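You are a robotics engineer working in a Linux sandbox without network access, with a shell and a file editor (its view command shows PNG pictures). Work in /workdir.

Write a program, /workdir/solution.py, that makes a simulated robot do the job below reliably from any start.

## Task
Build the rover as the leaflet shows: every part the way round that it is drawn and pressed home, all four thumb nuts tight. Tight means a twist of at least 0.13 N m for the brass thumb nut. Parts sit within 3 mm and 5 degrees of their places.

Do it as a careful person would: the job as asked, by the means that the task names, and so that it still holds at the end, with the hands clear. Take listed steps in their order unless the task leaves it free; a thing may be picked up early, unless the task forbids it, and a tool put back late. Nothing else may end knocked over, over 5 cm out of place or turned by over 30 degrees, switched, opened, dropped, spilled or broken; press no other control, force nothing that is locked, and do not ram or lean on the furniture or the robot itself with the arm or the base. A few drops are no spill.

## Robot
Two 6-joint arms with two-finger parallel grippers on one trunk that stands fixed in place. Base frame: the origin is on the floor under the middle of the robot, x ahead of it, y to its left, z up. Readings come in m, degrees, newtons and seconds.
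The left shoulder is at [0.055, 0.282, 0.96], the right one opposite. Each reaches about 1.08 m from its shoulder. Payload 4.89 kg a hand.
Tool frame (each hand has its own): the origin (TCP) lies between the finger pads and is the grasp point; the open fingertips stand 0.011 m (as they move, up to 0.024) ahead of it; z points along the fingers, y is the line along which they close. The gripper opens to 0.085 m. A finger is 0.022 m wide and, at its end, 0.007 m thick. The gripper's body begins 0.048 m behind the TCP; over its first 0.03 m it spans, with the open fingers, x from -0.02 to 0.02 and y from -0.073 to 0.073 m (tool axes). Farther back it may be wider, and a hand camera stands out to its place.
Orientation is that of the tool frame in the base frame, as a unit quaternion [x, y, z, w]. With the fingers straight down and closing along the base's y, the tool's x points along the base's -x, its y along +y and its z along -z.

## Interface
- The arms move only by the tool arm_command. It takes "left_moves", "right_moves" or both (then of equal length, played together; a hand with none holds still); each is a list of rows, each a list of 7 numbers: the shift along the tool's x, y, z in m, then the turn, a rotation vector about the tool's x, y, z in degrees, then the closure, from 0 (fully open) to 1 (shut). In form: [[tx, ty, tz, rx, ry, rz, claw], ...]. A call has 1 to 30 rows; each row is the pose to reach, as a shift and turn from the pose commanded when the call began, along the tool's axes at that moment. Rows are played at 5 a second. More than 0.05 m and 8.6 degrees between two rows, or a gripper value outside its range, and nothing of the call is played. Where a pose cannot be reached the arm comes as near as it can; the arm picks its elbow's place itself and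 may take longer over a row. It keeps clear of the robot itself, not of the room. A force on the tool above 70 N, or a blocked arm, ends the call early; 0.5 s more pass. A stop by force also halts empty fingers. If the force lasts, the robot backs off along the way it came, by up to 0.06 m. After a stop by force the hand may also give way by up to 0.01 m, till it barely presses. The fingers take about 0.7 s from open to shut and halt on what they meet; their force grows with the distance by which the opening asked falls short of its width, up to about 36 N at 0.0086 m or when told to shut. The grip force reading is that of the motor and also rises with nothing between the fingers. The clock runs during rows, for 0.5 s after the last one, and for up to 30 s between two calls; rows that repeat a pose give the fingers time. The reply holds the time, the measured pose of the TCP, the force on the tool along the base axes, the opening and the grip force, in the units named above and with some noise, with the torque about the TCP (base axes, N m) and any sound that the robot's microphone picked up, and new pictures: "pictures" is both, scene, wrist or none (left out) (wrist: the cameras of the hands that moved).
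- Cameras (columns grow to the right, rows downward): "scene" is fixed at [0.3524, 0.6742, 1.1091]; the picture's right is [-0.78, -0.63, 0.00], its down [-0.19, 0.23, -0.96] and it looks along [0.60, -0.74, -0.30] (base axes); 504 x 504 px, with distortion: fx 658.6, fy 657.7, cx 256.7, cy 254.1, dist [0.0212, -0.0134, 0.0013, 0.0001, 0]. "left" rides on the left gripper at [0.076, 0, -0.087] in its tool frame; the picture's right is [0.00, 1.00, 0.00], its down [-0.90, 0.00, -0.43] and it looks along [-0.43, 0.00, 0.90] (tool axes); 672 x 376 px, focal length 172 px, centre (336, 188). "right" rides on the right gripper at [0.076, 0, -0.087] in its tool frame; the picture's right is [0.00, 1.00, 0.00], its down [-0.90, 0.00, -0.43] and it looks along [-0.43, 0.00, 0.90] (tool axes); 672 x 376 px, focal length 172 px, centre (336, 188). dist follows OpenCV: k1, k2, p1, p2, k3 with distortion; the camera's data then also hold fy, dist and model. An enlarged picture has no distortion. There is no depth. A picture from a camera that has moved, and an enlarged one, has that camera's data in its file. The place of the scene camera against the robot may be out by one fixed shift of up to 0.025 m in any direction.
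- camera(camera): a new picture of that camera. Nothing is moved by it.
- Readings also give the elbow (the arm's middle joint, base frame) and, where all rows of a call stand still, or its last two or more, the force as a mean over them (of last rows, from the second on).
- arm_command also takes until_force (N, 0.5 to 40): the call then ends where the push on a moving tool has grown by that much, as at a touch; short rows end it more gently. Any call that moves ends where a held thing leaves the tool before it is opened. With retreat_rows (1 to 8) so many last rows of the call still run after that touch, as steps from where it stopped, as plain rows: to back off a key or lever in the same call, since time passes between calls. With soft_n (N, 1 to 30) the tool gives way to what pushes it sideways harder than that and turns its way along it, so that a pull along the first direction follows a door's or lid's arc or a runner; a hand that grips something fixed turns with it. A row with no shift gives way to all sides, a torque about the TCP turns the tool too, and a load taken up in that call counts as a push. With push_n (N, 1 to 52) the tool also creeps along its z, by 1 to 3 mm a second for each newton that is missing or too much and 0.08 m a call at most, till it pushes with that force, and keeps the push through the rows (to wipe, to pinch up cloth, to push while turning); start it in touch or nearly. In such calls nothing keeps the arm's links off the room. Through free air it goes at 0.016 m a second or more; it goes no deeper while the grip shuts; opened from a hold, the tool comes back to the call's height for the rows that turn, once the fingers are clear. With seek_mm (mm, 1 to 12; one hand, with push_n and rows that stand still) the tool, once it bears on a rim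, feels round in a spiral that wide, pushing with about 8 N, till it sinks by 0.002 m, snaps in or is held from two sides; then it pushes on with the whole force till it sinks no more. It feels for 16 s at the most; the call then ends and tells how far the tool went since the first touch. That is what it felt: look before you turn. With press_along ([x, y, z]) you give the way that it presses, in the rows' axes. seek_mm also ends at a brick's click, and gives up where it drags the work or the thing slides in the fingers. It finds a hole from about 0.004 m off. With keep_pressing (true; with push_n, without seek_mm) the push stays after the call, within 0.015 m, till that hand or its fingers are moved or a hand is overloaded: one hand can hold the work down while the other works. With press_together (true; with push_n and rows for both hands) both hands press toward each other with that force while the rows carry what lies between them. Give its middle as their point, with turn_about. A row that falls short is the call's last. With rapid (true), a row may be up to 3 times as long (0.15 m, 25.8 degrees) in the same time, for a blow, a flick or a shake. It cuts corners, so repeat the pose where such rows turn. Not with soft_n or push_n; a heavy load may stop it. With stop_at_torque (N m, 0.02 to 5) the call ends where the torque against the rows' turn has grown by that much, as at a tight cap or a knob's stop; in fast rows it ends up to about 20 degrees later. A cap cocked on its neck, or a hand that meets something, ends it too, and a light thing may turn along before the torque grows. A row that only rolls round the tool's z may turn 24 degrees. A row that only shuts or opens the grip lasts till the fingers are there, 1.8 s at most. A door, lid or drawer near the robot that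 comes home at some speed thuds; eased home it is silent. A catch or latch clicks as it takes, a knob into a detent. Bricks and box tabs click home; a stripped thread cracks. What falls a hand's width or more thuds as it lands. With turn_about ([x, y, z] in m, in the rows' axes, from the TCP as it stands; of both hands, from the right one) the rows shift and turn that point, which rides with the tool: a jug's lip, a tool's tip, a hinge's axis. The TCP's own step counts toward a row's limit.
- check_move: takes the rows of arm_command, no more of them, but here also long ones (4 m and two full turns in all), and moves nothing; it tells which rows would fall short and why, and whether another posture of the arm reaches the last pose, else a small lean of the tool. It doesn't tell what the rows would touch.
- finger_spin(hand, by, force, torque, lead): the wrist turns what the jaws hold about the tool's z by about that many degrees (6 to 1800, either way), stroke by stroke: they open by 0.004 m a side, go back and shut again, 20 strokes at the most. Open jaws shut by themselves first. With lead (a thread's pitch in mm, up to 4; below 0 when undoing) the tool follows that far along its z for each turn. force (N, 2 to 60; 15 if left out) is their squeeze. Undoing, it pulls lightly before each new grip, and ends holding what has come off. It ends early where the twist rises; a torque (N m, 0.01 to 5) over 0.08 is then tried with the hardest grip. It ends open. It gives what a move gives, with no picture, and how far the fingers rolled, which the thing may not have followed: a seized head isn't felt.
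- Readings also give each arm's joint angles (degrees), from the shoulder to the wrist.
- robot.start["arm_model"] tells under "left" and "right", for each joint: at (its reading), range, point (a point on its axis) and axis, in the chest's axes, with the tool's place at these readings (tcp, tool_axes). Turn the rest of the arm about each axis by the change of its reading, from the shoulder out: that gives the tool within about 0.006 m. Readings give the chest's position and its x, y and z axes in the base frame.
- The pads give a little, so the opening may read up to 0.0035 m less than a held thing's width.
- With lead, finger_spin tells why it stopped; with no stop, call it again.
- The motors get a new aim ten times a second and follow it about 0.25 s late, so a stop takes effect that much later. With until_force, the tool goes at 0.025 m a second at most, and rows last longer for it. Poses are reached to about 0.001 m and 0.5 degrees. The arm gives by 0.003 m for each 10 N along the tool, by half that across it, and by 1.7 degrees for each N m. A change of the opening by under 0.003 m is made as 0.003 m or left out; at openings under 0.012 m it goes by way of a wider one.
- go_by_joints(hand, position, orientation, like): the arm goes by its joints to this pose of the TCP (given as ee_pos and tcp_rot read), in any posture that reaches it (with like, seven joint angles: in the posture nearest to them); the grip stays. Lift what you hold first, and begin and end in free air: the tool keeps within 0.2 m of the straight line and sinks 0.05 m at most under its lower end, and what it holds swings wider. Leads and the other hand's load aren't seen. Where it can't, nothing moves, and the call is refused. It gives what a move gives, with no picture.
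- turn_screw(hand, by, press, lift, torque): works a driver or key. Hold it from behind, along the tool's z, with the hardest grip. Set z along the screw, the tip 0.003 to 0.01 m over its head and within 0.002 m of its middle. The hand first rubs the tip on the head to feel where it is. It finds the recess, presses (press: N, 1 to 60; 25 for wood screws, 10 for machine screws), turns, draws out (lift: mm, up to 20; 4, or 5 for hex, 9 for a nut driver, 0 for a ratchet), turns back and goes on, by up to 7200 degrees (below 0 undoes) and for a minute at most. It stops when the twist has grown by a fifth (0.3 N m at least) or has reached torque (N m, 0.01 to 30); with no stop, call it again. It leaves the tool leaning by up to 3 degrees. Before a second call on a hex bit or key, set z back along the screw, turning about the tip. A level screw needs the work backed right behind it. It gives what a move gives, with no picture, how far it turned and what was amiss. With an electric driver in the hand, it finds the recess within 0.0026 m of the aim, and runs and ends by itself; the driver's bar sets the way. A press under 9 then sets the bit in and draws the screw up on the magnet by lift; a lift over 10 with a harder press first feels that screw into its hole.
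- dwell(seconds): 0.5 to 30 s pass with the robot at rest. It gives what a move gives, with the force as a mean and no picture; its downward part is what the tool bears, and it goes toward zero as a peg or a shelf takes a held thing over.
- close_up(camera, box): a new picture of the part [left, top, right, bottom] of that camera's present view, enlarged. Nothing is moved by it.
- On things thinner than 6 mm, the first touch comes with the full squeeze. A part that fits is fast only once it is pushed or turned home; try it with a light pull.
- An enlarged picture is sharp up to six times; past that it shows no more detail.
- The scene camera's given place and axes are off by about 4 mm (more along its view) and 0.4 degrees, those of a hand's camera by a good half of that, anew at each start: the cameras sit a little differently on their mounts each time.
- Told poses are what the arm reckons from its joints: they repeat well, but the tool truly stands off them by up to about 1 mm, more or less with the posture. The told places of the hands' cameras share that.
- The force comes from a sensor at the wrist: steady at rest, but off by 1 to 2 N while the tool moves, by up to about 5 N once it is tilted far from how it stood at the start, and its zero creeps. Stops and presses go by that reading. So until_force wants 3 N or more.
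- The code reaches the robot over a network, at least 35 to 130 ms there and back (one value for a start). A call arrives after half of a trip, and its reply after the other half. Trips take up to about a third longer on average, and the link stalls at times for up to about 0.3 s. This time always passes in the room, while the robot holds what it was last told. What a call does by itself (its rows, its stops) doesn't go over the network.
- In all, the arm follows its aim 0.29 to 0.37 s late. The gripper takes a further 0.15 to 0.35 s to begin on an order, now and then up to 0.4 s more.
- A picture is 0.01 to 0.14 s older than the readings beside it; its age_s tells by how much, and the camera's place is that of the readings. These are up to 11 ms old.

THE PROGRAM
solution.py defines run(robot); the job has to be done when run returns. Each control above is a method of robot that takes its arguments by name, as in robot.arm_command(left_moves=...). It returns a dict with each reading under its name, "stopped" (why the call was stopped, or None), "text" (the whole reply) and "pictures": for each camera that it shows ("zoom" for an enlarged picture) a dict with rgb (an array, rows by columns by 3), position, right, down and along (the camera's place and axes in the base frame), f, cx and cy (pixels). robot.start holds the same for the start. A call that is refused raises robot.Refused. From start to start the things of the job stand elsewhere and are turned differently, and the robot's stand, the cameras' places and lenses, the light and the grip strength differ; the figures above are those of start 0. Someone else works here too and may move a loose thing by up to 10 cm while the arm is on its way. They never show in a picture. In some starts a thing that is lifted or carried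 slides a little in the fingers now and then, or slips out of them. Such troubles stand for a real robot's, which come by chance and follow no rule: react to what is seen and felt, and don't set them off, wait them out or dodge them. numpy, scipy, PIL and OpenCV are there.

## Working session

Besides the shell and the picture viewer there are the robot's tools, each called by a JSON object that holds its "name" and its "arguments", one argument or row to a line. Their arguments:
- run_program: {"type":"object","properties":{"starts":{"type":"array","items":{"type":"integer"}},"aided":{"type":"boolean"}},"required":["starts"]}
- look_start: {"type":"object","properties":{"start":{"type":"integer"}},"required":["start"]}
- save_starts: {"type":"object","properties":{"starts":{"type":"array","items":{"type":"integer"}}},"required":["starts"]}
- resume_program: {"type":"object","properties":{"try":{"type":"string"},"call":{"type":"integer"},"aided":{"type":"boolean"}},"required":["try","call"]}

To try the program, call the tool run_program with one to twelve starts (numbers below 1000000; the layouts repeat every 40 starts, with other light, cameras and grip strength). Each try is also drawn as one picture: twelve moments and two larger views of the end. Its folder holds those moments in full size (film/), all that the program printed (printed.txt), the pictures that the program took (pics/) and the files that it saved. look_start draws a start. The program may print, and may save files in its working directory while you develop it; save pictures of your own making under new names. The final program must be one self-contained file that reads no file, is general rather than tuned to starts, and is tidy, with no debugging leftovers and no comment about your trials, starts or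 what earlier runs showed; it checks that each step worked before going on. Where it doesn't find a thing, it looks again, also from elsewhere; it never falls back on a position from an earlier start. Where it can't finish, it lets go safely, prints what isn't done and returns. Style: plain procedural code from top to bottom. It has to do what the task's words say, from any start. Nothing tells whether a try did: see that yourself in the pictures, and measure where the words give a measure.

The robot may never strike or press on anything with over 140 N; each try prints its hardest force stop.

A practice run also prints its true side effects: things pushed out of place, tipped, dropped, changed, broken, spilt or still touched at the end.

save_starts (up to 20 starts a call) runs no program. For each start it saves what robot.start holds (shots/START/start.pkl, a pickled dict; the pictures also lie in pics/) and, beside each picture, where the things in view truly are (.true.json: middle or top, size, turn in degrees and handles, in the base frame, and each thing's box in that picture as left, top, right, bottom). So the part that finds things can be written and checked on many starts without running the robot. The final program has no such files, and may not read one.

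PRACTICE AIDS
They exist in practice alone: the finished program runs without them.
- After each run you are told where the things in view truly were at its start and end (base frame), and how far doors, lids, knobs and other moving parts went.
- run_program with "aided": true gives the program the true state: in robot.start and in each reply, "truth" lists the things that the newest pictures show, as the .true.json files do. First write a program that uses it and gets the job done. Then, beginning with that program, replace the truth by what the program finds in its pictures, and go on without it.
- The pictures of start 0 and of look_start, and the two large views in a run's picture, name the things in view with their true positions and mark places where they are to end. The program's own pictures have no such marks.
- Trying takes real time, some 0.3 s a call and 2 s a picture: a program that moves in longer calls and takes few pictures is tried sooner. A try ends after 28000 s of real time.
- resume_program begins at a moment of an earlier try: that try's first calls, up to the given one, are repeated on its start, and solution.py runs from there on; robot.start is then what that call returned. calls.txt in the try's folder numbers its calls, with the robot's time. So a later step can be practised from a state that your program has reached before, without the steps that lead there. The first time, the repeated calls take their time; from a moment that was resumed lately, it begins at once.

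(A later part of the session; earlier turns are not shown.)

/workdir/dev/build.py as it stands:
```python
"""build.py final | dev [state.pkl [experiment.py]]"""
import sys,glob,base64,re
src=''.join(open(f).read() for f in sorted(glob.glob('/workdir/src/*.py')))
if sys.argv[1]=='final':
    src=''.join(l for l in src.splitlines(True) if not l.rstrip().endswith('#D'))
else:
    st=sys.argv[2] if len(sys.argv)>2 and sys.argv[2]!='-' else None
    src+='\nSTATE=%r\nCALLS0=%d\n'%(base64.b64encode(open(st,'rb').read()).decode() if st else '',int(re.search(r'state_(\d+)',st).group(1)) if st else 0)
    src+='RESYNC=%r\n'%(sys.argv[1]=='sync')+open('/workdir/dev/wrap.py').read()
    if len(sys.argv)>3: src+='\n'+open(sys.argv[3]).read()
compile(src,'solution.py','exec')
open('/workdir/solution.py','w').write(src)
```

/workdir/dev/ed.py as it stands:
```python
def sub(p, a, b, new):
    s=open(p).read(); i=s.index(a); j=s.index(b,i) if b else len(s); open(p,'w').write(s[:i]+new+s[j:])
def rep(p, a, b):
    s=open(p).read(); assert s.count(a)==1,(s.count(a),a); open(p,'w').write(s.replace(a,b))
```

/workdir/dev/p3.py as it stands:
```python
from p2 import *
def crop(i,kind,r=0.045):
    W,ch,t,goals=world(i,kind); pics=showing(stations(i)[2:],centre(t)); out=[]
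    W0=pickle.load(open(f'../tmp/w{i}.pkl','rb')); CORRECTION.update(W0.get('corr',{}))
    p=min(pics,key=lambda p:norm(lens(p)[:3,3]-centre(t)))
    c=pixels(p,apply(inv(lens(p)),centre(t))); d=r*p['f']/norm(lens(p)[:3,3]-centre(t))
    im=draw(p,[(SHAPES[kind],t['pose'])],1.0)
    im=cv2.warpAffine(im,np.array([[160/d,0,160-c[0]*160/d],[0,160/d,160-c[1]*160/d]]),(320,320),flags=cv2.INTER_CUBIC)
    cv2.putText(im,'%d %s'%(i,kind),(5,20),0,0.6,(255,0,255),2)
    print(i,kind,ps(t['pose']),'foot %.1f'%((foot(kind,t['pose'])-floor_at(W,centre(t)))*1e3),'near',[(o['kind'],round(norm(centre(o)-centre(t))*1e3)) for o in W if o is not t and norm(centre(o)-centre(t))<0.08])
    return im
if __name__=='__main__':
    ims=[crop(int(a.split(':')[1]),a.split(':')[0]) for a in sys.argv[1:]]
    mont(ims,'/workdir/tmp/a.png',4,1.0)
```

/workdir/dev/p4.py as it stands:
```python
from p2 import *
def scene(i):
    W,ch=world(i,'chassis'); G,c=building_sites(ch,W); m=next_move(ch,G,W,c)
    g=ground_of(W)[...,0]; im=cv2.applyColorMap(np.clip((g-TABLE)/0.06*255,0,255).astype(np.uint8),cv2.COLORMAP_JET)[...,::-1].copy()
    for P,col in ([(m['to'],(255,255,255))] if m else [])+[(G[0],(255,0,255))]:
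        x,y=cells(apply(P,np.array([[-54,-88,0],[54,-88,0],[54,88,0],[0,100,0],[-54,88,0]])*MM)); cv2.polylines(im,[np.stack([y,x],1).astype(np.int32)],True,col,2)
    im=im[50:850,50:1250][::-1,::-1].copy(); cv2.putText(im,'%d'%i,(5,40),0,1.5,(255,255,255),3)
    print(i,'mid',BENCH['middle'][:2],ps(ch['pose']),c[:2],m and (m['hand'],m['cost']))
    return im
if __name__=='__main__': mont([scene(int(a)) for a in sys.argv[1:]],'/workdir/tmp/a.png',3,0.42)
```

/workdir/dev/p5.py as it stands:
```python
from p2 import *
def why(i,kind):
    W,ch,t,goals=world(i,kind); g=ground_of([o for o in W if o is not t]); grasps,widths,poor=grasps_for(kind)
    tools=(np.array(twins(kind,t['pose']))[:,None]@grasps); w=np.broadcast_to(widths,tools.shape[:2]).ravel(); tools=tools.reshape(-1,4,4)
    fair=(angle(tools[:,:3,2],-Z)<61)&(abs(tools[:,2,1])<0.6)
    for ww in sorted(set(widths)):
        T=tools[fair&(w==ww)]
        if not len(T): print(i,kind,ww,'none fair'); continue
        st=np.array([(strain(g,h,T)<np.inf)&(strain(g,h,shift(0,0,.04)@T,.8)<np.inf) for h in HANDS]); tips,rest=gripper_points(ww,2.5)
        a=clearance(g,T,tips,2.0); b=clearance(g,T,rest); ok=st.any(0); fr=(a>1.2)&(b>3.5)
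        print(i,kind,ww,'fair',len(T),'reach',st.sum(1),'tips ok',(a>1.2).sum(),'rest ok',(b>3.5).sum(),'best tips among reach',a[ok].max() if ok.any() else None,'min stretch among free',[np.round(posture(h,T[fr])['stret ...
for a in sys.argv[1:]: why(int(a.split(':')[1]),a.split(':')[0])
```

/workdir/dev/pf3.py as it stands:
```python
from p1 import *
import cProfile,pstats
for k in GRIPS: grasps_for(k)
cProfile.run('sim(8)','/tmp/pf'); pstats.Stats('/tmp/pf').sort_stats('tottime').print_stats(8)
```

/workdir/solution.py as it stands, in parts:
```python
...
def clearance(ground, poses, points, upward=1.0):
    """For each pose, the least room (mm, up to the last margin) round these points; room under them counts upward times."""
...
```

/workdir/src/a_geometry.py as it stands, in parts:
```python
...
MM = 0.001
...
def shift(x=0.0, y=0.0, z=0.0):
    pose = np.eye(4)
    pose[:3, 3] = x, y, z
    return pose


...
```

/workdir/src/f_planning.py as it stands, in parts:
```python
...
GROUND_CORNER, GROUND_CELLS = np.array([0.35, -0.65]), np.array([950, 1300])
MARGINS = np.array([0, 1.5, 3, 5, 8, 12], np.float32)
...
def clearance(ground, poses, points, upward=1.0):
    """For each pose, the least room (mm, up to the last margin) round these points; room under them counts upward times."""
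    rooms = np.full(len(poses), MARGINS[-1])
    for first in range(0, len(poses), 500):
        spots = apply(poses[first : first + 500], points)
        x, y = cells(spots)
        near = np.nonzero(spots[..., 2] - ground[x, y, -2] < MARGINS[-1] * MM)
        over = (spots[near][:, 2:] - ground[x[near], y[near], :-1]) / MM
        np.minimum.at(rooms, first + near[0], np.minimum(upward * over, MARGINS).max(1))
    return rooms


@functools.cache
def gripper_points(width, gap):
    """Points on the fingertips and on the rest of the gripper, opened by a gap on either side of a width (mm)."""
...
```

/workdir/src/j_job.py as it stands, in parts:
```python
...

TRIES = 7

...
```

```bash
cd /workdir/dev; python - <<'E'
from ed import *
p='../src/f_planning.py'
sub(p,'    rooms = np.full(len(poses), MARGINS[-1])','@functools.cache\ndef gripper_points','''    rooms = np.zeros(len(poses))
    levels, columns = ground.reshape(-1, ground.shape[-1]), np.float32(np.c_[points, np.ones(len(points))].T)
    poses = np.float32(shift(*MM / 2 - GROUND_CORNER) @ poses)[:, :3]
    for first in range(0, len(poses), 100):
        x, y, z = (poses[first : first + 100].swapaxes(0, 1).reshape(-1, 4) @ columns).reshape(3, -1)
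        cell = np.int32(x / MM) * GROUND_CELLS[1] + np.int32(y / MM)
        cell[(cell < 0) | (cell >= len(levels))] = 0
        near = np.flatnonzero(z - levels[cell, -2] < MARGINS[-1] * MM)
        over = (z[near] - levels[cell[near], :-1].T.copy()) * np.float32(upward / MM)
        room = np.full(len(z), MARGINS[-1])
        room[near] = np.minimum(over, MARGINS[:, None]).max(0)
        rooms[first : first + 100] = room.reshape(-1, len(points)).min(1)
    return rooms


''')
E
python pf3.py | cut -c1-250 | grep -v '^$'
```

```text
8: site 3.4 r7.2 [685. -60.] y-90 w32 [blue motor 2] |bat L4 |bum R17(31/60)> R6(60/30) |red L4 |blu L3 |whe L3 R3 |spa L3 L3 L2 L3 |dec L3 |nut R3 R3 R4 R3 |boa R6(28/15) |sen R15> L6(60/30) |lam R8(50/45) 26s
Fri Dec 25 03:07:43 2026    /tmp/pf
         1341081 function calls (1341079 primitive calls) in 25.602 seconds
   Ordered by: internal time
   List reduced from 278 to 8 due to restriction <8>
   ncalls  tottime  percall  cumtime  percall filename:lineno(function)
      183   11.095    0.061   12.606    0.069 /workdir/src/f_planning.py:33(clearance)
      196    2.672    0.014    2.672    0.014 {dilate}
    56551    1.628    0.000    1.628    0.000 {method 'reduce' of 'numpy.ufunc' objects}
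       46    0.732    0.016   17.305    0.376 /workdir/src/f_planning.py:145(hold_costs)
       28    0.727    0.026    4.944    0.177 /workdir/src/f_planning.py:17(ground_of)
    11177    0.709    0.000    1.813    0.000 /workdir/src/a_geometry.py:18(dot)
    10021    0.671    0.000    0.685    0.000 /workdir/src/a_geometry.py:49(apply)
```

```bash
cd /workdir
python dev/build.py dev && sed -i 's/^TRIES = 7/TRIES = 5/' solution.py && cd dev && (nohup nice python p1.py $(seq 0 39) > ../tmp/p1a.txt 2>&1 &)
```

```text
(no output)
```

{"name": "run_program", "arguments": {
  "starts": [40,47,52,55]
}}

```text
start 40: the program ran to its end; ended at 1156 s after 635 calls; force stops 0; side effects: none; picture: runs/029_start40/film.png
truly, at the start (base frame, m): rover chassis middle [0.879, -0.015, 0.767], turned -172.0 degrees; orange nine volt battery middle [0.783, 0.331, 0.753], turned 87.0 degrees; white spacer middle [0.871, 0.236, 0.759], turned 122.0 degrees; white spacer middle [0.842, 0.328, 0.759], turned 159.0 degrees; white spacer middle [0.805, 0.277, 0.759], turned -19.0 degrees; white spacer middle [0.95, 0.143, 0.759], turned -139.0 degrees; teal deck middle [0.957, 0.248, 0.764], turned 0.0 degrees; red-ended gear motor middle [0.807, 0.162, 0.756], turned -90.0 degrees; rover wheel middle [0.807, 0.218, 0.773], turned -93.0 degrees; blue-ended gear motor middle [0.761, -0.077, 0.751], turned 118.0 degrees; rover wheel middle [0.807, -0.258, 0.773], turned -89.0 degrees; red bumper middle [0.864, -0.2, 0.752], turned 15.0 degrees; brass thumb nut middle [0.958, -0.181, 0.751], turned 72.0 degrees; brass thumb nut middle [0.956, -0.251, 0.75], turned -18.0 degrees; brass thumb nut middle [0.771, -0.36, 0.75], turned -12.0 degrees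; brass thumb nut middle [0.912, -0.38, 0.751], turned -166.0 degrees
truly, at the end (base frame, m): rover chassis middle [0.827, -0.01, 0.767], turned 180.0 degrees; orange nine volt battery middle [0.827, -0.035, 0.765], turned 180.0 degrees; white spacer middle [0.79, 0.033, 0.771], turned 122.0 degrees; white spacer middle [0.79, -0.085, 0.771], turned 74.0 degrees; white spacer middle [0.865, 0.032, 0.771], turned -88.0 degrees; white spacer middle [0.863, -0.086, 0.771], turned -169.0 degrees; teal deck middle [0.827, -0.019, 0.792], turned 180.0 degrees; red-ended gear motor middle [0.868, -0.036, 0.768], turned 180.0 degrees; rover wheel middle [0.769, -0.016, 0.769], turned 91.0 degrees; blue-ended gear motor middle [0.786, -0.036, 0.768], turned 180.0 degrees; rover wheel middle [0.885, -0.016, 0.769], turned -95.0 degrees; red bumper middle [0.827, 0.066, 0.767], turned 0.0 degrees; brass thumb nut middle [0.863, -0.086, 0.794], turned 43.0 degrees; brass thumb nut middle [0.954, -0.251, 0.75], turned -17.0 degrees; brass thumb nut middle [0.771, -0.36, 0.75], turned -12.0 degrees; brass thumb nut middle [0.79, 0.032, 0.793], turned 119.0 degrees
Mishap: the nut cannot be put in as it is held
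Mishap: the arm did not get there
Mishap: the nut slipped in the fingers
Mishap: the nut did not get tight
Mishap: the nut did not get tight
Mishap: the nut did not get tight
Stopped, as it went wrong 5 times. Not built in: nut, board, sensor, lamp

start 47: the program ran to its end; ended at 1322 s after 899 calls; force stops 0; side effects: none; picture: runs/029_start47/film.png
truly, at the start (base frame, m): rover chassis middle [0.88, 0.059, 0.767], turned 122.0 degrees; orange nine volt battery middle [0.777, 0.342, 0.753], turned 24.0 degrees; white spacer middle [0.736, 0.228, 0.754], turned -150.0 degrees; white spacer middle [0.859, 0.313, 0.759], turned 52.0 degrees; white spacer middle [1.033, 0.188, 0.754], turned -170.0 degrees; white spacer middle [1.033, 0.226, 0.754], turned 163.0 degrees; teal deck middle [0.957, 0.298, 0.764], turned 0.0 degrees; red-ended gear motor middle [0.807, 0.212, 0.756], turned -90.0 degrees; rover wheel middle [0.807, 0.268, 0.773], turned -93.0 degrees; blue-ended gear motor middle [0.882, -0.103, 0.751], turned -80.0 degrees; rover wheel middle [0.807, -0.208, 0.773], turned -88.0 degrees; red bumper middle [0.89, -0.185, 0.756], turned -90.0 degrees; brass thumb nut middle [0.738, -0.041, 0.745], turned 81.0 degrees; brass thumb nut middle [0.937, -0.204, 0.75], turned -90.0 degrees; brass thumb nut middle [0.885, -0.351, 0.745], turned -91.0 degrees; brass thumb nut middle [0.868, -0.287, 0.75], turned 2.0 degrees
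truly, at the end (base frame, m): rover chassis middle [0.813, 0.072, 0.767], turned 85.0 degrees; orange nine volt battery middle [0.788, 0.075, 0.765], turned 85.0 degrees; white spacer middle [0.741, 0.116, 0.771], turned -143.0 degrees; white spacer middle [0.859, 0.105, 0.771], turned 1.0 degrees; white spacer middle [0.734, 0.042, 0.771], turned 169.0 degrees; white spacer middle [0.852, 0.031, 0.771], turned 133.0 degrees; teal deck middle [0.806, 0.073, 0.792], turned 84.0 degrees; red-ended gear motor middle [0.784, 0.034, 0.768], turned 85.0 degrees; rover wheel middle [0.813, 0.13, 0.769], turned 2.0 degrees; blue-ended gear motor middle [0.791, 0.115, 0.768], turned 85.0 degrees; rover wheel middle [0.802, 0.015, 0.769], turned 174.0 degrees; red bumper middle [0.889, 0.065, 0.767], turned -95.0 degrees; brass thumb nut middle [0.859, 0.105, 0.793], turned -13.0 degrees; brass thumb nut middle [0.741, 0.116, 0.793], turned 169.0 degrees; brass thumb nut middle [0.848, -0.247, 0.75], turned -146.0 degrees; brass thumb nut middle [0.734, 0.042, 0.793], turned 31.0 degrees
Mishap: the bumper is not home
Mishap: the arm did not get there
Mishap: the nut slipped in the fingers
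Mishap: the nut is not where it was
Mishap: the arm did not get there
Mishap: the arm did not get there
Mishap: the arm did not get there
Mishap: the arm did not get there
Mishap: the arm did not get there
Mishap: the arm did not get there
Mishap: the arm did not get there
Stopped, as it went wrong 5 times. Not built in: nut, board, sensor, lamp
The hands are not clear: the nut slipped in the fingers

start 52: the program ran to its end; ended at 1342 s after 766 calls; force stops 0; side effects: none; picture: runs/029_start52/film.png
truly, at the start (base frame, m): rover chassis middle [0.821, 0.053, 0.767], turned -111.0 degrees; orange nine volt battery middle [0.766, 0.357, 0.753], turned -91.0 degrees; white spacer middle [0.687, 0.395, 0.754], turned 118.0 degrees; white spacer middle [0.839, 0.168, 0.754], turned -131.0 degrees; white spacer middle [0.739, 0.168, 0.754], turned 69.0 degrees; white spacer middle [0.823, 0.206, 0.759], turned -71.0 degrees; teal deck middle [0.914, 0.307, 0.764], turned -1.0 degrees; red-ended gear motor middle [0.762, 0.224, 0.756], turned -91.0 degrees; rover wheel middle [0.764, 0.28, 0.773], turned -93.0 degrees; blue-ended gear motor middle [0.717, -0.085, 0.751], turned -164.0 degrees; rover wheel middle [0.757, -0.208, 0.773], turned -90.0 degrees; red bumper middle [0.733, -0.173, 0.752], turned -120.0 degrees; brass thumb nut middle [0.775, -0.095, 0.745], turned -135.0 degrees; brass thumb nut middle [0.829, -0.152, 0.75], turned -83.0 degrees; brass thumb nut middle [0.952, -0.283, 0.75], turned 161.0 degrees; brass thumb nut middle [0.984, -0.175, 0.748], turned -130.0 degrees
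truly, at the end (base frame, m): rover chassis middle [0.807, 0.015, 0.767], turned 175.0 degrees; orange nine volt battery middle [0.804, -0.01, 0.765], turned 174.0 degrees; white spacer middle [0.837, -0.063, 0.771], turned 23.0 degrees; white spacer middle [0.764, -0.058, 0.771], turned -149.0 degrees; white spacer middle [0.847, 0.054, 0.771], turned 69.0 degrees; white spacer middle [0.773, 0.06, 0.771], turned -145.0 degrees; teal deck middle [0.806, 0.007, 0.792], turned 175.0 degrees; red-ended gear motor middle [0.845, -0.014, 0.768], turned 175.0 degrees; rover wheel middle [0.748, 0.014, 0.769], turned 89.0 degrees; blue-ended gear motor middle [0.764, -0.007, 0.768], turned 175.0 degrees; rover wheel middle [0.864, 0.004, 0.769], turned 115.0 degrees; red bumper middle [0.813, 0.091, 0.767], turned -5.0 degrees; brass thumb nut middle [0.773, 0.06, 0.793], turned 89.0 degrees; brass thumb nut middle [0.837, -0.064, 0.793], turned 8.0 degrees; brass thumb nut middle [0.763, -0.058, 0.793], turned 62.0 degrees; brass thumb nut middle [0.847, 0.054, 0.793], turned -102.0 degrees
Mishap: the deck slipped in the fingers
Mishap: the deck did not go in
Mishap: the rover is not where it was
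Mishap: the rover is not where it was
The rover is built.

start 55: the program ran to its end; ended at 1196 s after 763 calls; force stops 0; side effects: none; picture: runs/029_start55/film.png
truly, at the start (base frame, m): rover chassis middle [0.923, 0.014, 0.767], turned 98.0 degrees; orange nine volt battery middle [0.827, 0.339, 0.753], turned -84.0 degrees; white spacer middle [0.951, 0.411, 0.754], turned 22.0 degrees; white spacer middle [0.791, 0.379, 0.759], turned 17.0 degrees; white spacer middle [0.831, 0.171, 0.754], turned 131.0 degrees; white spacer middle [0.883, 0.252, 0.759], turned -96.0 degrees; teal deck middle [0.957, 0.298, 0.764], turned 0.0 degrees; red-ended gear motor middle [0.807, 0.212, 0.756], turned -90.0 degrees; rover wheel middle [0.807, 0.268, 0.773], turned -91.0 degrees; blue-ended gear motor middle [0.76, 0.002, 0.751], turned 104.0 degrees; rover wheel middle [0.807, -0.208, 0.773], turned -85.0 degrees; red bumper middle [0.919, -0.093, 0.747], turned -179.0 degrees; brass thumb nut middle [0.736, -0.186, 0.748], turned -158.0 degrees; brass thumb nut middle [0.801, -0.139, 0.75], turned 161.0 degrees; brass thumb nut middle [0.902, -0.286, 0.75], turned 5.0 degrees; brass thumb nut middle [0.819, -0.259, 0.75], turned -67.0 degrees
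truly, at the end (base frame, m): rover chassis middle [0.832, -0.019, 0.767], turned 84.0 degrees; orange nine volt battery middle [0.806, -0.016, 0.765], turned 84.0 degrees; white spacer middle [0.87, -0.06, 0.771], turned -31.0 degrees; white spacer middle [0.76, 0.025, 0.771], turned -2.0 degrees; white spacer middle [0.877, 0.013, 0.771], turned 23.0 degrees; white spacer middle [0.753, -0.047, 0.771], turned -116.0 degrees; teal deck middle [0.825, -0.018, 0.792], turned 84.0 degrees; red-ended gear motor middle [0.802, -0.057, 0.768], turned 84.0 degrees; rover wheel middle [0.832, 0.039, 0.769], turned -5.0 degrees; blue-ended gear motor middle [0.811, 0.024, 0.768], turned 84.0 degrees; rover wheel middle [0.82, -0.076, 0.769], turned 29.0 degrees; red bumper middle [0.908, -0.027, 0.767], turned -96.0 degrees; brass thumb nut middle [0.87, -0.06, 0.793], turned 111.0 degrees; brass thumb nut middle [0.884, 0.021, 0.797], turned 177.0 degrees; brass thumb nut middle [0.753, -0.048, 0.793], turned -79.0 degrees; brass thumb nut middle [0.76, 0.026, 0.793], turned -149.0 degrees
Mishap: the blue motor is not where it was
Mishap: the arm did not get there
Mishap: the arm did not get there
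Mishap: the arm did not get there
Mishap: the arm did not get there
Mishap: the arm did not get there
Mishap: the nut did not get tight
Stopped, as it went wrong 5 times. Not built in: nut, board, sensor, lamp
```

```bash
cd /workdir; grep -h END runs/029*/log.txt; for s in 40; do awk '/MARK deck/{p=1} p' runs/029_start$s/log.txt | grep -v "stroke\|'rapid': True, '.*_moves': [0-9]*, 'stop_at_torque': 0.19} .* o19\.[0-9] $" | cut -c1-200; done
```

```text
1156 c635 END cpu 202 real 2762
1322 c899 END cpu 234 real 2669
1342 c766 END cpu 249 real 3095
1196 c763 END cpu 218 real 2638
 522 c322 === MARK deck cpu 127 real 806
 530 c326 examine nut [ 957.5 -248.7  744.8] [-132.4    4.1    6. ] -> [ 956.  -250.7  745.2] [-133.5   -0.    -0. ] [0.61 0.6 ]
 530 c326 plan right 3.2 22 tilts [15, 15] [-0.   0.  29.7] [ 90.   0. 165.]
 534 c328 pick nut right width 19.8 33.8 last look [-0.2 -0.1 -0.3] [-0.  0.  0.] 0.59
 536 c329   >  {'right_moves': 8, 'until_force': 6} F[0.6, 0.2, -0.2] T[-0.04, 0.07, 0.04] o34.5 
 538 c330 gripped [ 1.1 -0.6 -0.2] [-0.3  0.2  0.1] 19.2
 539 c331 === MARK held cpu 129 real 822
 544 c333 hold nut [ 0.1 -0.   0. ] [-0.   0.  -0.2] 0.25 slid [-1.4 -0.   3.6] [-0.   0.   1.9] 0.43
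 544 c334 rover [824.7  -8.6 740. ] [0.8 0.1 0. ] 0.61
 544 c334 TROUBLE the nut cannot be put in as it is held
 544 c334 === MARK trouble cpu 131 real 831
 554 c336   >  {'right_moves': 12, 'until_force': 8} F[-0.5, 0.2, 2.4] T[-0.05, 0.04, 0.01] o19.2 
 554 c336 put down [0.1 0.6 0.1] [-0.  0.  0.]
 564 c365 rover in stock [824.  -10.3 740. ] [ 0.8 -0.   0. ] [0.45 0.46]
 564 c365 stock tan 41 lea 43 whi 28 cha 100 boa 37 sen 48 lam 52 nut 48 nut 46 nut 47 nut 46
 574 c369 in seat? nut [ 0.3 -1.4  6.7] [ 2.  -7.9 -0.3] 0.01
 574 c369 in seat? nut [-0.2  0.8  5.3] [-2.7  3.2  1.8] 0.01
 574 c369 in seat? nut [-3.2  1.5  1.7] [-4.2 -6.4  1.4] 0.02
 574 c369 in seat? nut [1.5 3.1 2.9] [-1.4  2.  -7. ] 0.01
 580 c373 examine nut [ 912.  -379.2  746.9] [-66.3  -2.3  -8.6] -> [ 912.  -380.2  746.3] [-4.1 -8.2 -0.9] [0.61 0.61]
 580 c373 plan right 3.7 19 tilts [8, 0] [-0.   0.  27.4] [ 90.   0. 180.]
 584 c375 pick nut right width 19.8 33.8 last look [-0.1  0.3 -0.3] [-0.  0.  0.] 0.55
 587 c376   >  {'right_moves': 8, 'until_force': 6} F[0.5, 0.5, -0.2] T[-0.06, 0.07, 0.01] o33.6 
 588 c377 gripped [-0.1  0.2 -0.7] [ 0.2 -0.  -0.2] 19.5
 589 c378 === MARK held cpu 139 real 886
 593 c380 hold nut [-0.2 -0.1  0.1] [-0.  -0.1  0.3] 0.45 slid [-1.8 -0.   2. ] [ 0.  -0.1 -1.7] 0.46
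 593 c381 rover [824.8  -8.5 740.4] [ 0.8  0.3 -0. ] 0.55
 596 c382 lined up [ 0.35 -0.08 10.23]
 598 c383   >  {'right_moves': 5, 'until_force': 6} F[0.0, -0.1, 0.0] T[0.05, -0.01, 0.02] o19.5 stopped in row 5
 598 c383 nut on [-1.04  0.44  4.33] [0.0, -0.1, 0.0] [-0.4 -0.1 26.9] [  90.     0.  -179.9]
 602 c384   >  {'rapid': True, 'right_moves': 15, 'stop_at_torque': 0.15} F[-0.2, -0.3, -0.9] T[0.02, -0.02, 0.02] o19.5 
 602 c384 nut started [-0.16 -0.14  3.63] [-0.2, -0.3, -0.9]
 605 c387 rover [824.7  -8.9 740.5] [0.4 0.2 0.2] 0.57
 605 c387 steadying right room 45 tilt 44 [31.18  4.79]
 609 c389   >  {'right_moves': 5, 'until_force': 5} F[-0.7, -1.5, -0.1] T[0.32, -0.11, -0.09] o0.0 stopped in row 5
 611 c390   >  {'right_moves': 6, 'push_n': 14, 'keep_pressing': True} F[-3.6, -1.0, 13.1] T[0.47, 0.06, -0.02] o0.0 
 611 c390 holding [0.4 0.  6. ] [-0.   0.4 -0.1]
 614 c392 rover [825.5  -8.9 740. ] [0.6 0.3 0. ] 0.59
 618 c393   >  {'left_moves': 8, 'until_force': 6} F[0.3, 0.1, 0.3] T[0.0, 0.03, 0.04] o32.4 
 618 c393 at nut [-0.6 -0.1  0.2] [-0.3  0.1  0.2]
 630 c396   >  {'rapid': True, 'left_moves': 15, 'stop_at_torque': 0.19} F[2.4, -0.6, 2.0] T[0.07, 0.05, 0.03] o20.1 
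 638 c398   >  {'rapid': True, 'left_moves': 15, 'stop_at_torque': 0.19} F[-1.5, 0.9, 2.6] T[0.05, 0.1, 0.01] o20.1 
 647 c400   >  {'rapid': True, 'left_moves': 15, 'stop_at_torque': 0.19} F[1.7, -0.5, 0.5] T[0.05, -0.01, 0.05] o20.1 
 671 c406   >  {'rapid': True, 'left_moves': 15, 'stop_at_torque': 0.19} F[1.9, -0.6, 0.1] T[0.04, -0.01, -0.12] o19.2 stopped in row 6
 675 c408   >  {'rapid': True, 'left_moves': 4, 'stop_at_torque': 0.19} F[0.2, -0.6, 0.2] T[0.04, -0.01, -0.11] o19.2 stopped in row 4
 682 c413 rover [825.9  -9.8 740. ] [0.6 0.2 0.2] 0.25
 682 c414 seated [ 0.1  0.4 -0.5] [ 0.  -0.2 -0.5] 0.64 []
 682 c414 === MARK nut cpu 146 real 1265
 690 c418 examine nut [ 957.9 -178.6  748.5] [ 70.2  -0.7 -11.1] -> [ 957.8 -180.3  746.1] [-4.2  7.8  0.6] [0.59 0.6 ]
 690 c418 plan right 4.0 19 tilts [17, 15] [-0.   0.  29.7] [ 90.   0. 165.]
 694 c420 pick nut right width 19.8 33.8 last look [ 0.2 -0.2 -0.2] [-0.  0.  0.] 0.60
 697 c421   >  {'right_moves': 8, 'until_force': 6} F[0.2, 0.5, -0.3] T[-0.09, -0.01, 0.0] o33.6 
 698 c422 gripped [0.5 0.2 0.5] [-0.1 -0.   0.1] 20.099999999999998
 700 c423 === MARK held cpu 148 real 1286
 704 c424   >  {'right_moves': 19, 'rapid': True} F[-0.5, -0.9, -1.1] T[0.13, -0.01, -0.03] o20.1 right hand out of reach, approached as far as the arm can: row 18 (row 18: joint 3 at its end (1 is at
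 704 c424 TROUBLE the arm did not get there
 704 c424 === MARK trouble cpu 148 real 1293
 707 c425   >  {'right_moves': 18, 'rapid': True} F[-0.3, 0.4, -1.3] T[-0.04, -0.07, -0.02] o0.0 stopped in row 10: the held thing left the tool
 707 c425 TROUBLE the nut slipped in the fingers
 707 c425 === MARK trouble cpu 148 real 1298
 715 c452 rover in stock [825.1 -11.  740. ] [0.3 0.  0. ] [0.42 0.42]
 715 c452 stock tan 41 lea 43 whi 28 cha 100 boa 38 sen 49 lam 53 nut 46 nut 45 nut 60
 732 c456 in seat? nut [0.8 1.  3.9] [-1.6  3.  -2.2] 0.02
 732 c456 in seat? nut [0.1 0.8 4.2] [-1.6  6.2  1.2] 0.01
 732 c456 in seat? nut [0.2 2.1 4.3] [ 2.7  1.5 -5.4] 0.01
 737 c460 examine nut [ 813.1 -139.8  741.5] [113.    6.8  -0.5] -> [ 813.5 -140.2  737.3] [112.1  -0.    0. ] [0.59 0.58]
 737 c460 plan right 3.2 7 tilts [0, 0] [-0.   0.  28.9] [-90.   0. 180.]
 741 c462 pick nut right width 19.8 33.8 last look [ 0.   0.1 -0.2] [-0.  0.  0.] 0.62
 743 c463   >  {'right_moves': 8, 'until_force': 6} F[-0.2, 0.1, -1.1] T[0.01, -0.03, 0.01] o33.9 
 744 c464 gripped [ 0.2 -0.  -0.1] [-0.3 -0.3  0.3] 20.099999999999998
 746 c465 === MARK held cpu 163 real 1369
 749 c467 hold nut [-0.1 -0.   0.2] [ 0.  -0.   0.4] 0.54 slid [ 0.2 -0.   0.3] [0.  0.  4.7] 0.57
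 749 c468 rover [825.   -9.4 739.5] [0.7 0.1 0.2] 0.32
 753 c469 lined up [ 0.01  0.07 10.14]
 755 c470   >  {'right_moves': 5, 'until_force': 6} F[-0.2, 0.1, -0.9] T[-0.04, -0.02, 0.01] o20.1 
 755 c470 nut on [-0.22  0.02  0.44] [-0.2, 0.1, -0.9] [ 0.3 -0.  29.1] [-90.   -0.7 180. ]
 758 c471   >  {'rapid': True, 'right_moves': 15, 'stop_at_torque': 0.15} F[-0.5, -0.1, -1.4] T[0.0, -0.09, 0.02] o20.1 
 758 c471 nut started [ 0.08  0.2  -0.56] [-0.5, -0.1, -1.4]
 762 c474 rover [825.9  -9.7 739.7] [0.3 0.1 0.2] 0.44
 762 c474 steadying left room 34 tilt 44 [5.35  inf]
 769 c476   >  {'left_moves': 5, 'until_force': 5} F[0.1, -0.2, 2.2] T[-0.02, -0.02, 0.03] o0.0 stopped in row 5
 771 c477   >  {'left_moves': 6, 'push_n': 14, 'keep_pressing': True} F[-1.0, -0.3, 13.3] T[-0.1, 0.01, 0.01] o0.0 
 771 c477 holding [-0.1  0.4  6.7] [-0.  -0.5 -0.4]
 774 c479 rover [825.1  -9.3 739.3] [0.5 0.  0.3] 0.30
 779 c480   >  {'right_moves': 8, 'until_force': 6} F[-0.1, -0.3, -1.2] T[0.07, -0.03, 0.01] o30.9 
 779 c480 at nut [-0.   0.2  0.2] [-0.1  0.   0.2]
 783 c481   >  {'rapid': True, 'right_moves': 15, 'stop_at_torque': 0.19} F[-1.2, 0.2, 1.1] T[0.03, -0.01, 0.0] o20.1 
 792 c483   >  {'rapid': True, 'right_moves': 15, 'stop_at_torque': 0.19} F[-1.1, 0.4, 0.5] T[-0.03, 0.06, 0.03] o20.1 
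 834 c493   >  {'rapid': True, 'right_moves': 15, 'stop_at_torque': 0.19} F[0.2, 0.1, 0.5] T[0.05, -0.02, 0.04] o20.1 
 842 c495   >  {'rapid': True, 'right_moves': 15, 'stop_at_torque': 0.19} F[0.6, 0.0, 1.0] T[0.07, -0.03, 0.03] o20.1 
 850 c497   >  {'rapid': True, 'right_moves': 15, 'stop_at_torque': 0.19} F[0.9, 0.2, 1.0] T[0.07, -0.07, 0.03] o20.1 
 878 c506 TROUBLE the nut did not get tight
 878 c506 === MARK trouble cpu 172 real 1876
 885 c533 rover in stock [826.  -10.7 740. ] [-0.1  0.   0. ] [0.47 0.48]
 885 c533 stock tan 41 lea 43 whi 28 cha 100 boa 38 sen 50 lam 58 nut 47 nut 50 nut 67
 899 c537 in seat? nut [-1.2 -1.1  6.7] [ 5.3 -9.6 -3.1] 0.01
 899 c537 in seat? nut [-0.4  1.  -2.8] [-5.4  0.8 -0.2] 0.61
 899 c538 rover [826.7  -9.7 739.7] [-0.1  0.   0.2] 0.65
 899 c538 steadying left room 34 tilt 44 [5.6 inf]
 906 c540   >  {'left_moves': 5, 'until_force': 5} F[0.6, -0.7, 1.7] T[-0.05, -0.02, 0.02] o0.0 stopped in row 5
 908 c541   >  {'left_moves': 6, 'push_n': 14, 'keep_pressing': True} F[-0.7, -0.2, 13.3] T[-0.11, 0.01, -0.01] o0.0 
 908 c541 holding [ 0.4 -0.1  6.8] [-0.1 -0.1 -0.6]
 912 c543 rover [825.6  -9.3 739.2] [0.2 0.  0.3] 0.32
 916 c544   >  {'right_moves': 8, 'until_force': 6} F[0.7, -0.3, -0.7] T[0.03, 0.1, 0.03] o32.1 
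 916 c544 at nut [-0.1  0.8 -0.3] [0.3 0.  0.1]
 929 c547   >  {'rapid': True, 'right_moves': 15, 'stop_at_torque': 0.19} F[1.0, 0.3, 0.8] T[0.01, 0.02, 0.01] o20.1 
 937 c549   >  {'rapid': True, 'right_moves': 15, 'stop_at_torque': 0.19} F[1.3, 0.3, 1.4] T[-0.02, -0.03, 0.03] o20.1 
 945 c551   >  {'rapid': True, 'right_moves': 15, 'stop_at_torque': 0.19} F[-0.6, 0.2, 1.0] T[0.07, -0.03, 0.01] o20.1 
 978 c559   >  {'rapid': True, 'right_moves': 15, 'stop_at_torque': 0.19} F[0.3, 0.5, 1.1] T[0.02, 0.0, 0.02] o20.1 
 987 c561   >  {'rapid': True, 'right_moves': 15, 'stop_at_torque': 0.19} F[1.1, 0.1, 1.2] T[0.06, -0.05, 0.01] o20.1 
 995 c563   >  {'rapid': True, 'right_moves': 15, 'stop_at_torque': 0.19} F[-0.5, -0.2, 1.3] T[0.08, 0.04, 0.02] o20.1 
1014 c570 TROUBLE the nut did not get tight
1014 c570 === MARK trouble cpu 186 real 2387
1022 c597 rover in stock [826.6 -11.3 739.2] [0.1 0.  0. ] [0.39 0.29]
1022 c597 stock tan 41 lea 43 whi 28 cha 100 boa 40 sen 52 lam 60 nut 55 nut 43 nut 35
1038 c601 in seat? nut [-2.  -0.7  2.1] [2.1 5.4 2.9] 0.01
1038 c601 in seat? nut [-0.1  0.2 -2.7] [-7.  -0.  -0.1] 0.60
1038 c602 rover [826.8  -9.6 739.5] [-0.   0.   0.2] 0.65
1038 c602 steadying left room 34 tilt 44 [5.37  inf]
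1045 c604   >  {'left_moves': 5, 'until_force': 5} F[0.7, -0.5, 1.7] T[-0.02, -0.04, 0.03] o0.0 stopped in row 5
1047 c605   >  {'left_moves': 6, 'push_n': 14, 'keep_pressing': True} F[-1.1, 1.7, 14.5] T[-0.03, -0.01, 0.04] o0.0 
1047 c605 holding [0.6 0.3 6.9] [ 0.  -0.2 -0.6]
1050 c607 rover [825.9  -9.1 739.4] [0.1 0.  0.2] 0.31
1054 c608   >  {'right_moves': 7, 'until_force': 6} F[-0.1, -0.5, -1.0] T[0.06, 0.0, 0.02] o32.7 
1054 c608 at nut [-0.4  0.6  0.2] [0.1 0.  0.1]
1092 c617   >  {'rapid': True, 'right_moves': 15, 'stop_at_torque': 0.19} F[-0.9, 0.2, 0.9] T[0.07, -0.02, 0.01] o20.1 
1100 c619   >  {'rapid': True, 'right_moves': 15, 'stop_at_torque': 0.19} F[0.7, 0.0, 1.3] T[0.07, -0.03, 0.01] o20.1 
1109 c621   >  {'rapid': True, 'right_moves': 15, 'stop_at_torque': 0.19} F[0.5, -0.1, 1.2] T[0.1, -0.04, 0.01] o20.1 
1153 c634 TROUBLE the nut did not get tight
1153 c634 === MARK trouble cpu 202 real 2759
1156 c635 END cpu 202 real 2762
```

```bash
cd /workdir; grep "NONE\|UNSTEADY\|STUCK\|LOOP" tmp/p1a.txt; wc -l tmp/p1a.txt; grep -o '\[[a-z ]* [0-9]*\]' tmp/p1a.txt | wc -l
```

```text
25: site 3.6 l7.3 [793.  81.] y75 w32 |bat L4 |bum R5(11/15) |red L4 |blu R4 |whe L3 R4(15/15) |spa L3 L2 R8(28/60) L3(13/15) |dec L3 |nut R4(15/15) R3 R14(44/45)> R2 R4(16/15) |boa R2 |sen NONE |lam R8(34/60) 16s
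31: site 3.3 l6.9 [723.  32.] y0 w32 [blue motor 2] |bat L5 |bum NONE |red L4 |blu R4 |whe L3 R3 |spa L2 L3 L2 L3 |dec L2 |nut R2 R4(12/15) R2 R3 |boa R5(12/15) |sen R14(14/15)> R6(60/30) |lam R18(15/15)> R6(60/30) 25s
33: site 3.9 r8.1 [824. -10.] y0 w32 |bat L6 |bum R18(29/60)> R6(60/30) |red L5 |blu R4 |whe R3 L4 |spa L4(15/15) L3 L3 L3(11/15) |dec NONE |nut R5(14/15) R4(15/15) R3 R3(15/15) |boa R3 |sen R16(29/30)> L6(45/45) |lam R16> R6(60/30) 24s
41 tmp/p1a.txt
15
```

```bash
cd /workdir; cat > dev/lg.sh <<'E'
#!/bin/bash
# lg.sh run from to : compact log
awk -v a=$2 -v b=$3 '{c=substr($2,2)+0} c>=a && c<=b' runs/$1/log.txt | grep -v "stroke\|'stop_at_torque': 0.19} .* o[0-9.]* $\|=== MARK held\|=== MARK trouble\|in seat? .* 0\.0[0-9]$" | sed "s/'\(left\|right\)_moves'/\1/g; s/'//g; s/until_force/uf/; s/  */ /g" | cut -c1-${4:-190}
E
chmod +x dev/lg.sh; grep -h "out of reach" runs/029*/log.txt | cut -c1-420; echo; grep "TROUBLE" runs/029_start{47,52,55}/log.txt | cut -d/ -f2-; grep -h "nut on" runs/029*/log.txt | cut -c1-140;  grep -h "nut started" runs/029*/log.txt | cut -c1-140
```

```text
 704 c424   >  {'right_moves': 19, 'rapid': True} F[-0.5, -0.9, -1.1] T[0.13, -0.01, -0.03] o20.1 right hand out of reach, approached as far as the arm can: row 18 (row 18: joint 3 at its end (1 is at the shoulder); short by 0.017 m and 0.0 degrees)
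 692 c416   >  {'right_moves': 25, 'rapid': True} F[1.5, -0.5, 0.5] T[0.06, 0.18, 0.02] o20.0 right hand out of reach, approached as far as the arm can: row 22 (row 22: joint 3 at its end (1 is at the shoulder); short by 0.016 m and 0.0 degrees)
 920 c583   >  {'right_moves': 19, 'rapid': True} F[0.6, -1.5, 0.6] T[0.18, 0.06, -0.02] o20.0 right hand out of reach, approached as far as the arm can: row 16 (row 16: joint 3 at its end (1 is at the shoulder); short by 0.016 m and 0.0 degrees)
 968 c628   >  {'right_moves': 20, 'rapid': True} F[1.1, -0.8, 0.0] T[0.07, 0.14, -0.02] o19.2 right hand out of reach, approached as far as the arm can: row 17 (row 17: joint 3 at its end (1 is at the shoulder); short by 0.015 m and 0.0 degrees)
1129 c718   >  {'right_moves': 20, 'rapid': True} F[1.5, -1.3, 0.3] T[0.15, 0.16, -0.02] o20.0 right hand out of reach, approached as far as the arm can: row 17 (row 17: joint 3 at its end (1 is at the shoulder); short by 0.017 m and 0.0 degrees)
1175 c763   >  {'right_moves': 20, 'rapid': True} F[1.9, -1.4, -0.2] T[0.16, 0.27, -0.06] o19.2 right hand out of reach, approached as far as the arm can: row 17 (row 17: joint 3 at its end (1 is at the shoulder); short by 0.015 m and 0.0 degrees)
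1222 c808   >  {'right_moves': 20, 'rapid': True} F[1.5, -1.4, 0.4] T[0.17, 0.17, -0.02] o20.0 right hand out of reach, approached as far as the arm can: row 17 (row 17: joint 3 at its end (1 is at the shoulder); short by 0.015 m and 0.0 degrees)
1269 c853   >  {'right_moves': 19, 'rapid': True} F[1.1, -2.1, -0.1] T[0.27, 0.15, -0.06] o20.0 right hand out of reach, approached as far as the arm can: row 16 (row 16: joint 3 at its end (1 is at the shoulder); short by 0.015 m and 0.0 degrees)
1318 c898   >  {'right_moves': 20, 'rapid': True} F[1.5, -1.8, 0.0] T[0.23, 0.22, -0.05] o19.2 right hand out of reach, approached as far as the arm can: row 17 (row 17: joint 3 at its end (1 is at the shoulder); short by 0.015 m and 0.0 degrees)
 590 c383   >  {'right_moves': 23, 'rapid': True} F[-1.1, -0.5, -1.0] T[0.06, -0.13, -0.01] o20.0 right hand out of reach, approached as far as the arm can: row 21 (row 21: joint 3 at its end (1 is at the shoulder); short by 0.02 m and 0.0 degrees)
 643 c433   >  {'rapid': True, 'right_moves': 15, 'stop_at_torque': 0.15} F[-1.1, 1.3, 1.3] T[-0.17, -0.13, 0.03] o19.2 right hand out of reach, approached as far as the arm can: row 6 (row 6: joint 3 at its end (1 is at the shoulder); short by 0.003 m and 22.0 degrees)
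 646 c435   >  {'right_moves': 4} F[-1.0, 1.3, -0.2] T[-0.17, -0.14, 0.02] o33.2 right hand out of reach, approached as far as the arm can: row 3 (row 3: joint 3 at its end (1 is at the shoulder); short by 0.012 m and 0.0 degrees)
 960 c563   >  {'right_moves': 25, 'rapid': True} F[-0.7, -1.2, 0.3] T[0.16, -0.12, -0.03] o20.0 right hand out of reach, approached as far as the arm can: row 22 (row 22: joint 3 at its end (1 is at the shoulder); short by 0.021 m and 0.0 degrees)
1010 c608   >  {'right_moves': 25, 'rapid': True} F[-0.9, -0.7, -0.2] T[0.09, -0.14, 0.0] o20.0 right hand out of reach, approached as far as the arm can: row 22 (row 22: joint 3 at its end (1 is at the shoulder); short by 0.022 m and 0.0 degrees)
1061 c653   >  {'right_moves': 25, 'rapid': True} F[-0.5, -1.6, 0.0] T[0.18, -0.08, -0.05] o20.0 right hand out of reach, approached as far as the arm can: row 22 (row 22: joint 3 at its end (1 is at the shoulder); short by 0.024 m and 0.0 degrees)
1109 c698   >  {'right_moves': 25, 'rapid': True} F[-0.3, -0.2, 0.1] T[0.02, -0.05, -0.01] o20.0 right hand out of reach, approached as far as the arm can: row 22 (row 22: joint 3 at its end (1 is at the shoulder); short by 0.023 m and 0.0 degrees)
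1162 c748   >  {'rapid': True, 'right_moves': 15, 'stop_at_torque': 0.15} F[-1.2, 3.4, 1.1] T[-0.26, -0.05, -0.13] o20.0 right hand out of reach, approached as far as the arm can: row 4 (row 4: joint 3 at its end (1 is at the shoulder); short by 0.002 m and 10.0 degrees)
1165 c750   >  {'right_moves': 4} F[-1.2, 2.8, 0.8] T[-0.2, -0.09, -0.11] o34.0 right hand out of reach, approached as far as the arm can: row 4 (row 4: joint 3 at its end (1 is at the shoulder); short by 0.012 m and 0.0 degrees)

029_start47/log.txt: 171 c110 TROUBLE the bumper is not home
029_start47/log.txt: 692 c416 TROUBLE the arm did not get there
029_start47/log.txt: 843 c505 TROUBLE the nut slipped in the fingers
029_start47/log.txt: 882 c542 TROUBLE the nut is not where it was
029_start47/log.txt: 920 c583 TROUBLE the arm did not get there
029_start47/log.txt: 968 c628 TROUBLE the arm did not get there
029_start47/log.txt:1129 c718 TROUBLE the arm did not get there
029_start47/log.txt:1175 c763 TROUBLE the arm did not get there
029_start47/log.txt:1222 c808 TROUBLE the arm did not get there
029_start47/log.txt:1269 c853 TROUBLE the arm did not get there
029_start47/log.txt:1318 c898 TROUBLE the arm did not get there
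029_start52/log.txt: 495 c300 TROUBLE the deck slipped in the fingers
029_start52/log.txt: 575 c354 TROUBLE the deck did not go in
029_start52/log.txt:1210 c654 TROUBLE the rover is not where it was
029_start52/log.txt:1255 c698 TROUBLE the rover is not where it was
029_start55/log.txt:  78 c52 TROUBLE the blue motor is not where it was
029_start55/log.txt: 590 c383 TROUBLE the arm did not get there
029_start55/log.txt: 960 c563 TROUBLE the arm did not get there
029_start55/log.txt:1010 c608 TROUBLE the arm did not get there
029_start55/log.txt:1061 c653 TROUBLE the arm did not get there
029_start55/log.txt:1109 c698 TROUBLE the arm did not get there
029_start55/log.txt:1192 c762 TROUBLE the nut did not get tight
 598 c383 nut on [-1.04  0.44  4.33] [0.0, -0.1, 0.0] [-0.4 -0.1 26.9] [  90.     0.  -179.9]
 755 c470 nut on [-0.22  0.02  0.44] [-0.2, 0.1, -0.9] [ 0.3 -0.  29.1] [-90.   -0.7 180. ]
 586 c375 nut on [-0.33  0.39  3.92] [0.2, 0.3, 0.3] [-0.5 -0.3 27.1] [ -90.     0.5 -180. ]
 742 c465 nut on [-0.26 -0.52  5.99] [1.6, -0.3, 0.8] [ 0.8 -0.  27.3] [ -90.     0.3 -180. ]
1023 c677 nut on [-0.09  0.3   4.43] [0.9, -1.0, 0.8] [ 0.1  0.1 29.3] [ -90.     0.2 -180. ]
 657 c421 nut on [-0.13 -0.27  4.37] [0.4, -0.3, 1.3] [ 0.3  0.1 27.3] [ -90.    -0.1 -180. ]
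 773 c466 nut on [-0.37  0.64  4.62] [0.3, -0.4, 1.0] [-0.   0.1 27.8] [-90.   -0.1 180. ]
 885 c511 nut on [ 0.32 -0.8   4.25] [0.0, -0.2, 0.1] [ 7.2  0.1 28.5] [  90.    15.6 -179.9]
1026 c570 nut on [0.59 0.14 4.68] [0.1, -0.1, 0.1] [-1.9  0.4 33.4] [-90.    3.2 180. ]
 641 c432 nut on [0.43 0.4  3.87] [-0.8, 0.4, 0.9] [-7.8  0.1 29. ] [  90.   -15.  -179.9]
 749 c477 nut on [0.28 0.37 4.47] [-1.0, -0.8, -0.4] [ 0.1  0.1 27.6] [-90.   -0.2 179.9]
 855 c522 nut on [ 0.17 -0.27  4.58] [-0.6, 0.6, 1.0] [-0.5  0.1 27.9] [ -90.     0.5 -180. ]
1160 c747 nut on [-0.46  0.09  0.49] [-1.0, 1.3, 1.3] [-15.9   0.3  34. ] [  90.   -34.2 -180. ]
 602 c384 nut started [-0.16 -0.14  3.63] [-0.2, -0.3, -0.9]
 758 c471 nut started [ 0.08  0.2  -0.56] [-0.5, -0.1, -1.4]
 590 c376 nut started [-0.24  0.58  3.42] [1.6, 0.7, -1.0]
 746 c466 nut started [-0.22 -0.28  5.29] [1.3, -0.3, 1.0]
1027 c678 nut started [ 0.24 -0.24  3.73] [0.7, -1.2, 0.7]
 661 c422 nut started [-0.2   0.35  3.37] [-0.3, -0.2, 0.5]
 776 c467 nut started [-0.4   0.37  3.92] [-0.4, -0.9, 0.8]
 890 c512 nut started [ 0.29 -0.39  3.55] [0.6, 0.4, -0.2]
1029 c571 nut started [0.29 0.17 4.68] [-0.9, -0.6, 2.2]
 643 c433 nut started [ 1.27 -3.08  3.67] [-1.1, 1.3, 1.3]
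 753 c478 nut started [-0.21  0.4   3.97] [-0.8, -0.6, -0.5]
 858 c523 nut started [ 0.28 -0.27  3.88] [0.6, -0.5, 0.6]
1162 c748 nut started [ 0.36 -0.24  0.32] [-1.2, 3.4, 1.1]
```

```bash
cd /workdir/dev; python kv.py 029_start40 333 470 hold,rover,pick
```

```text
(no output)
```

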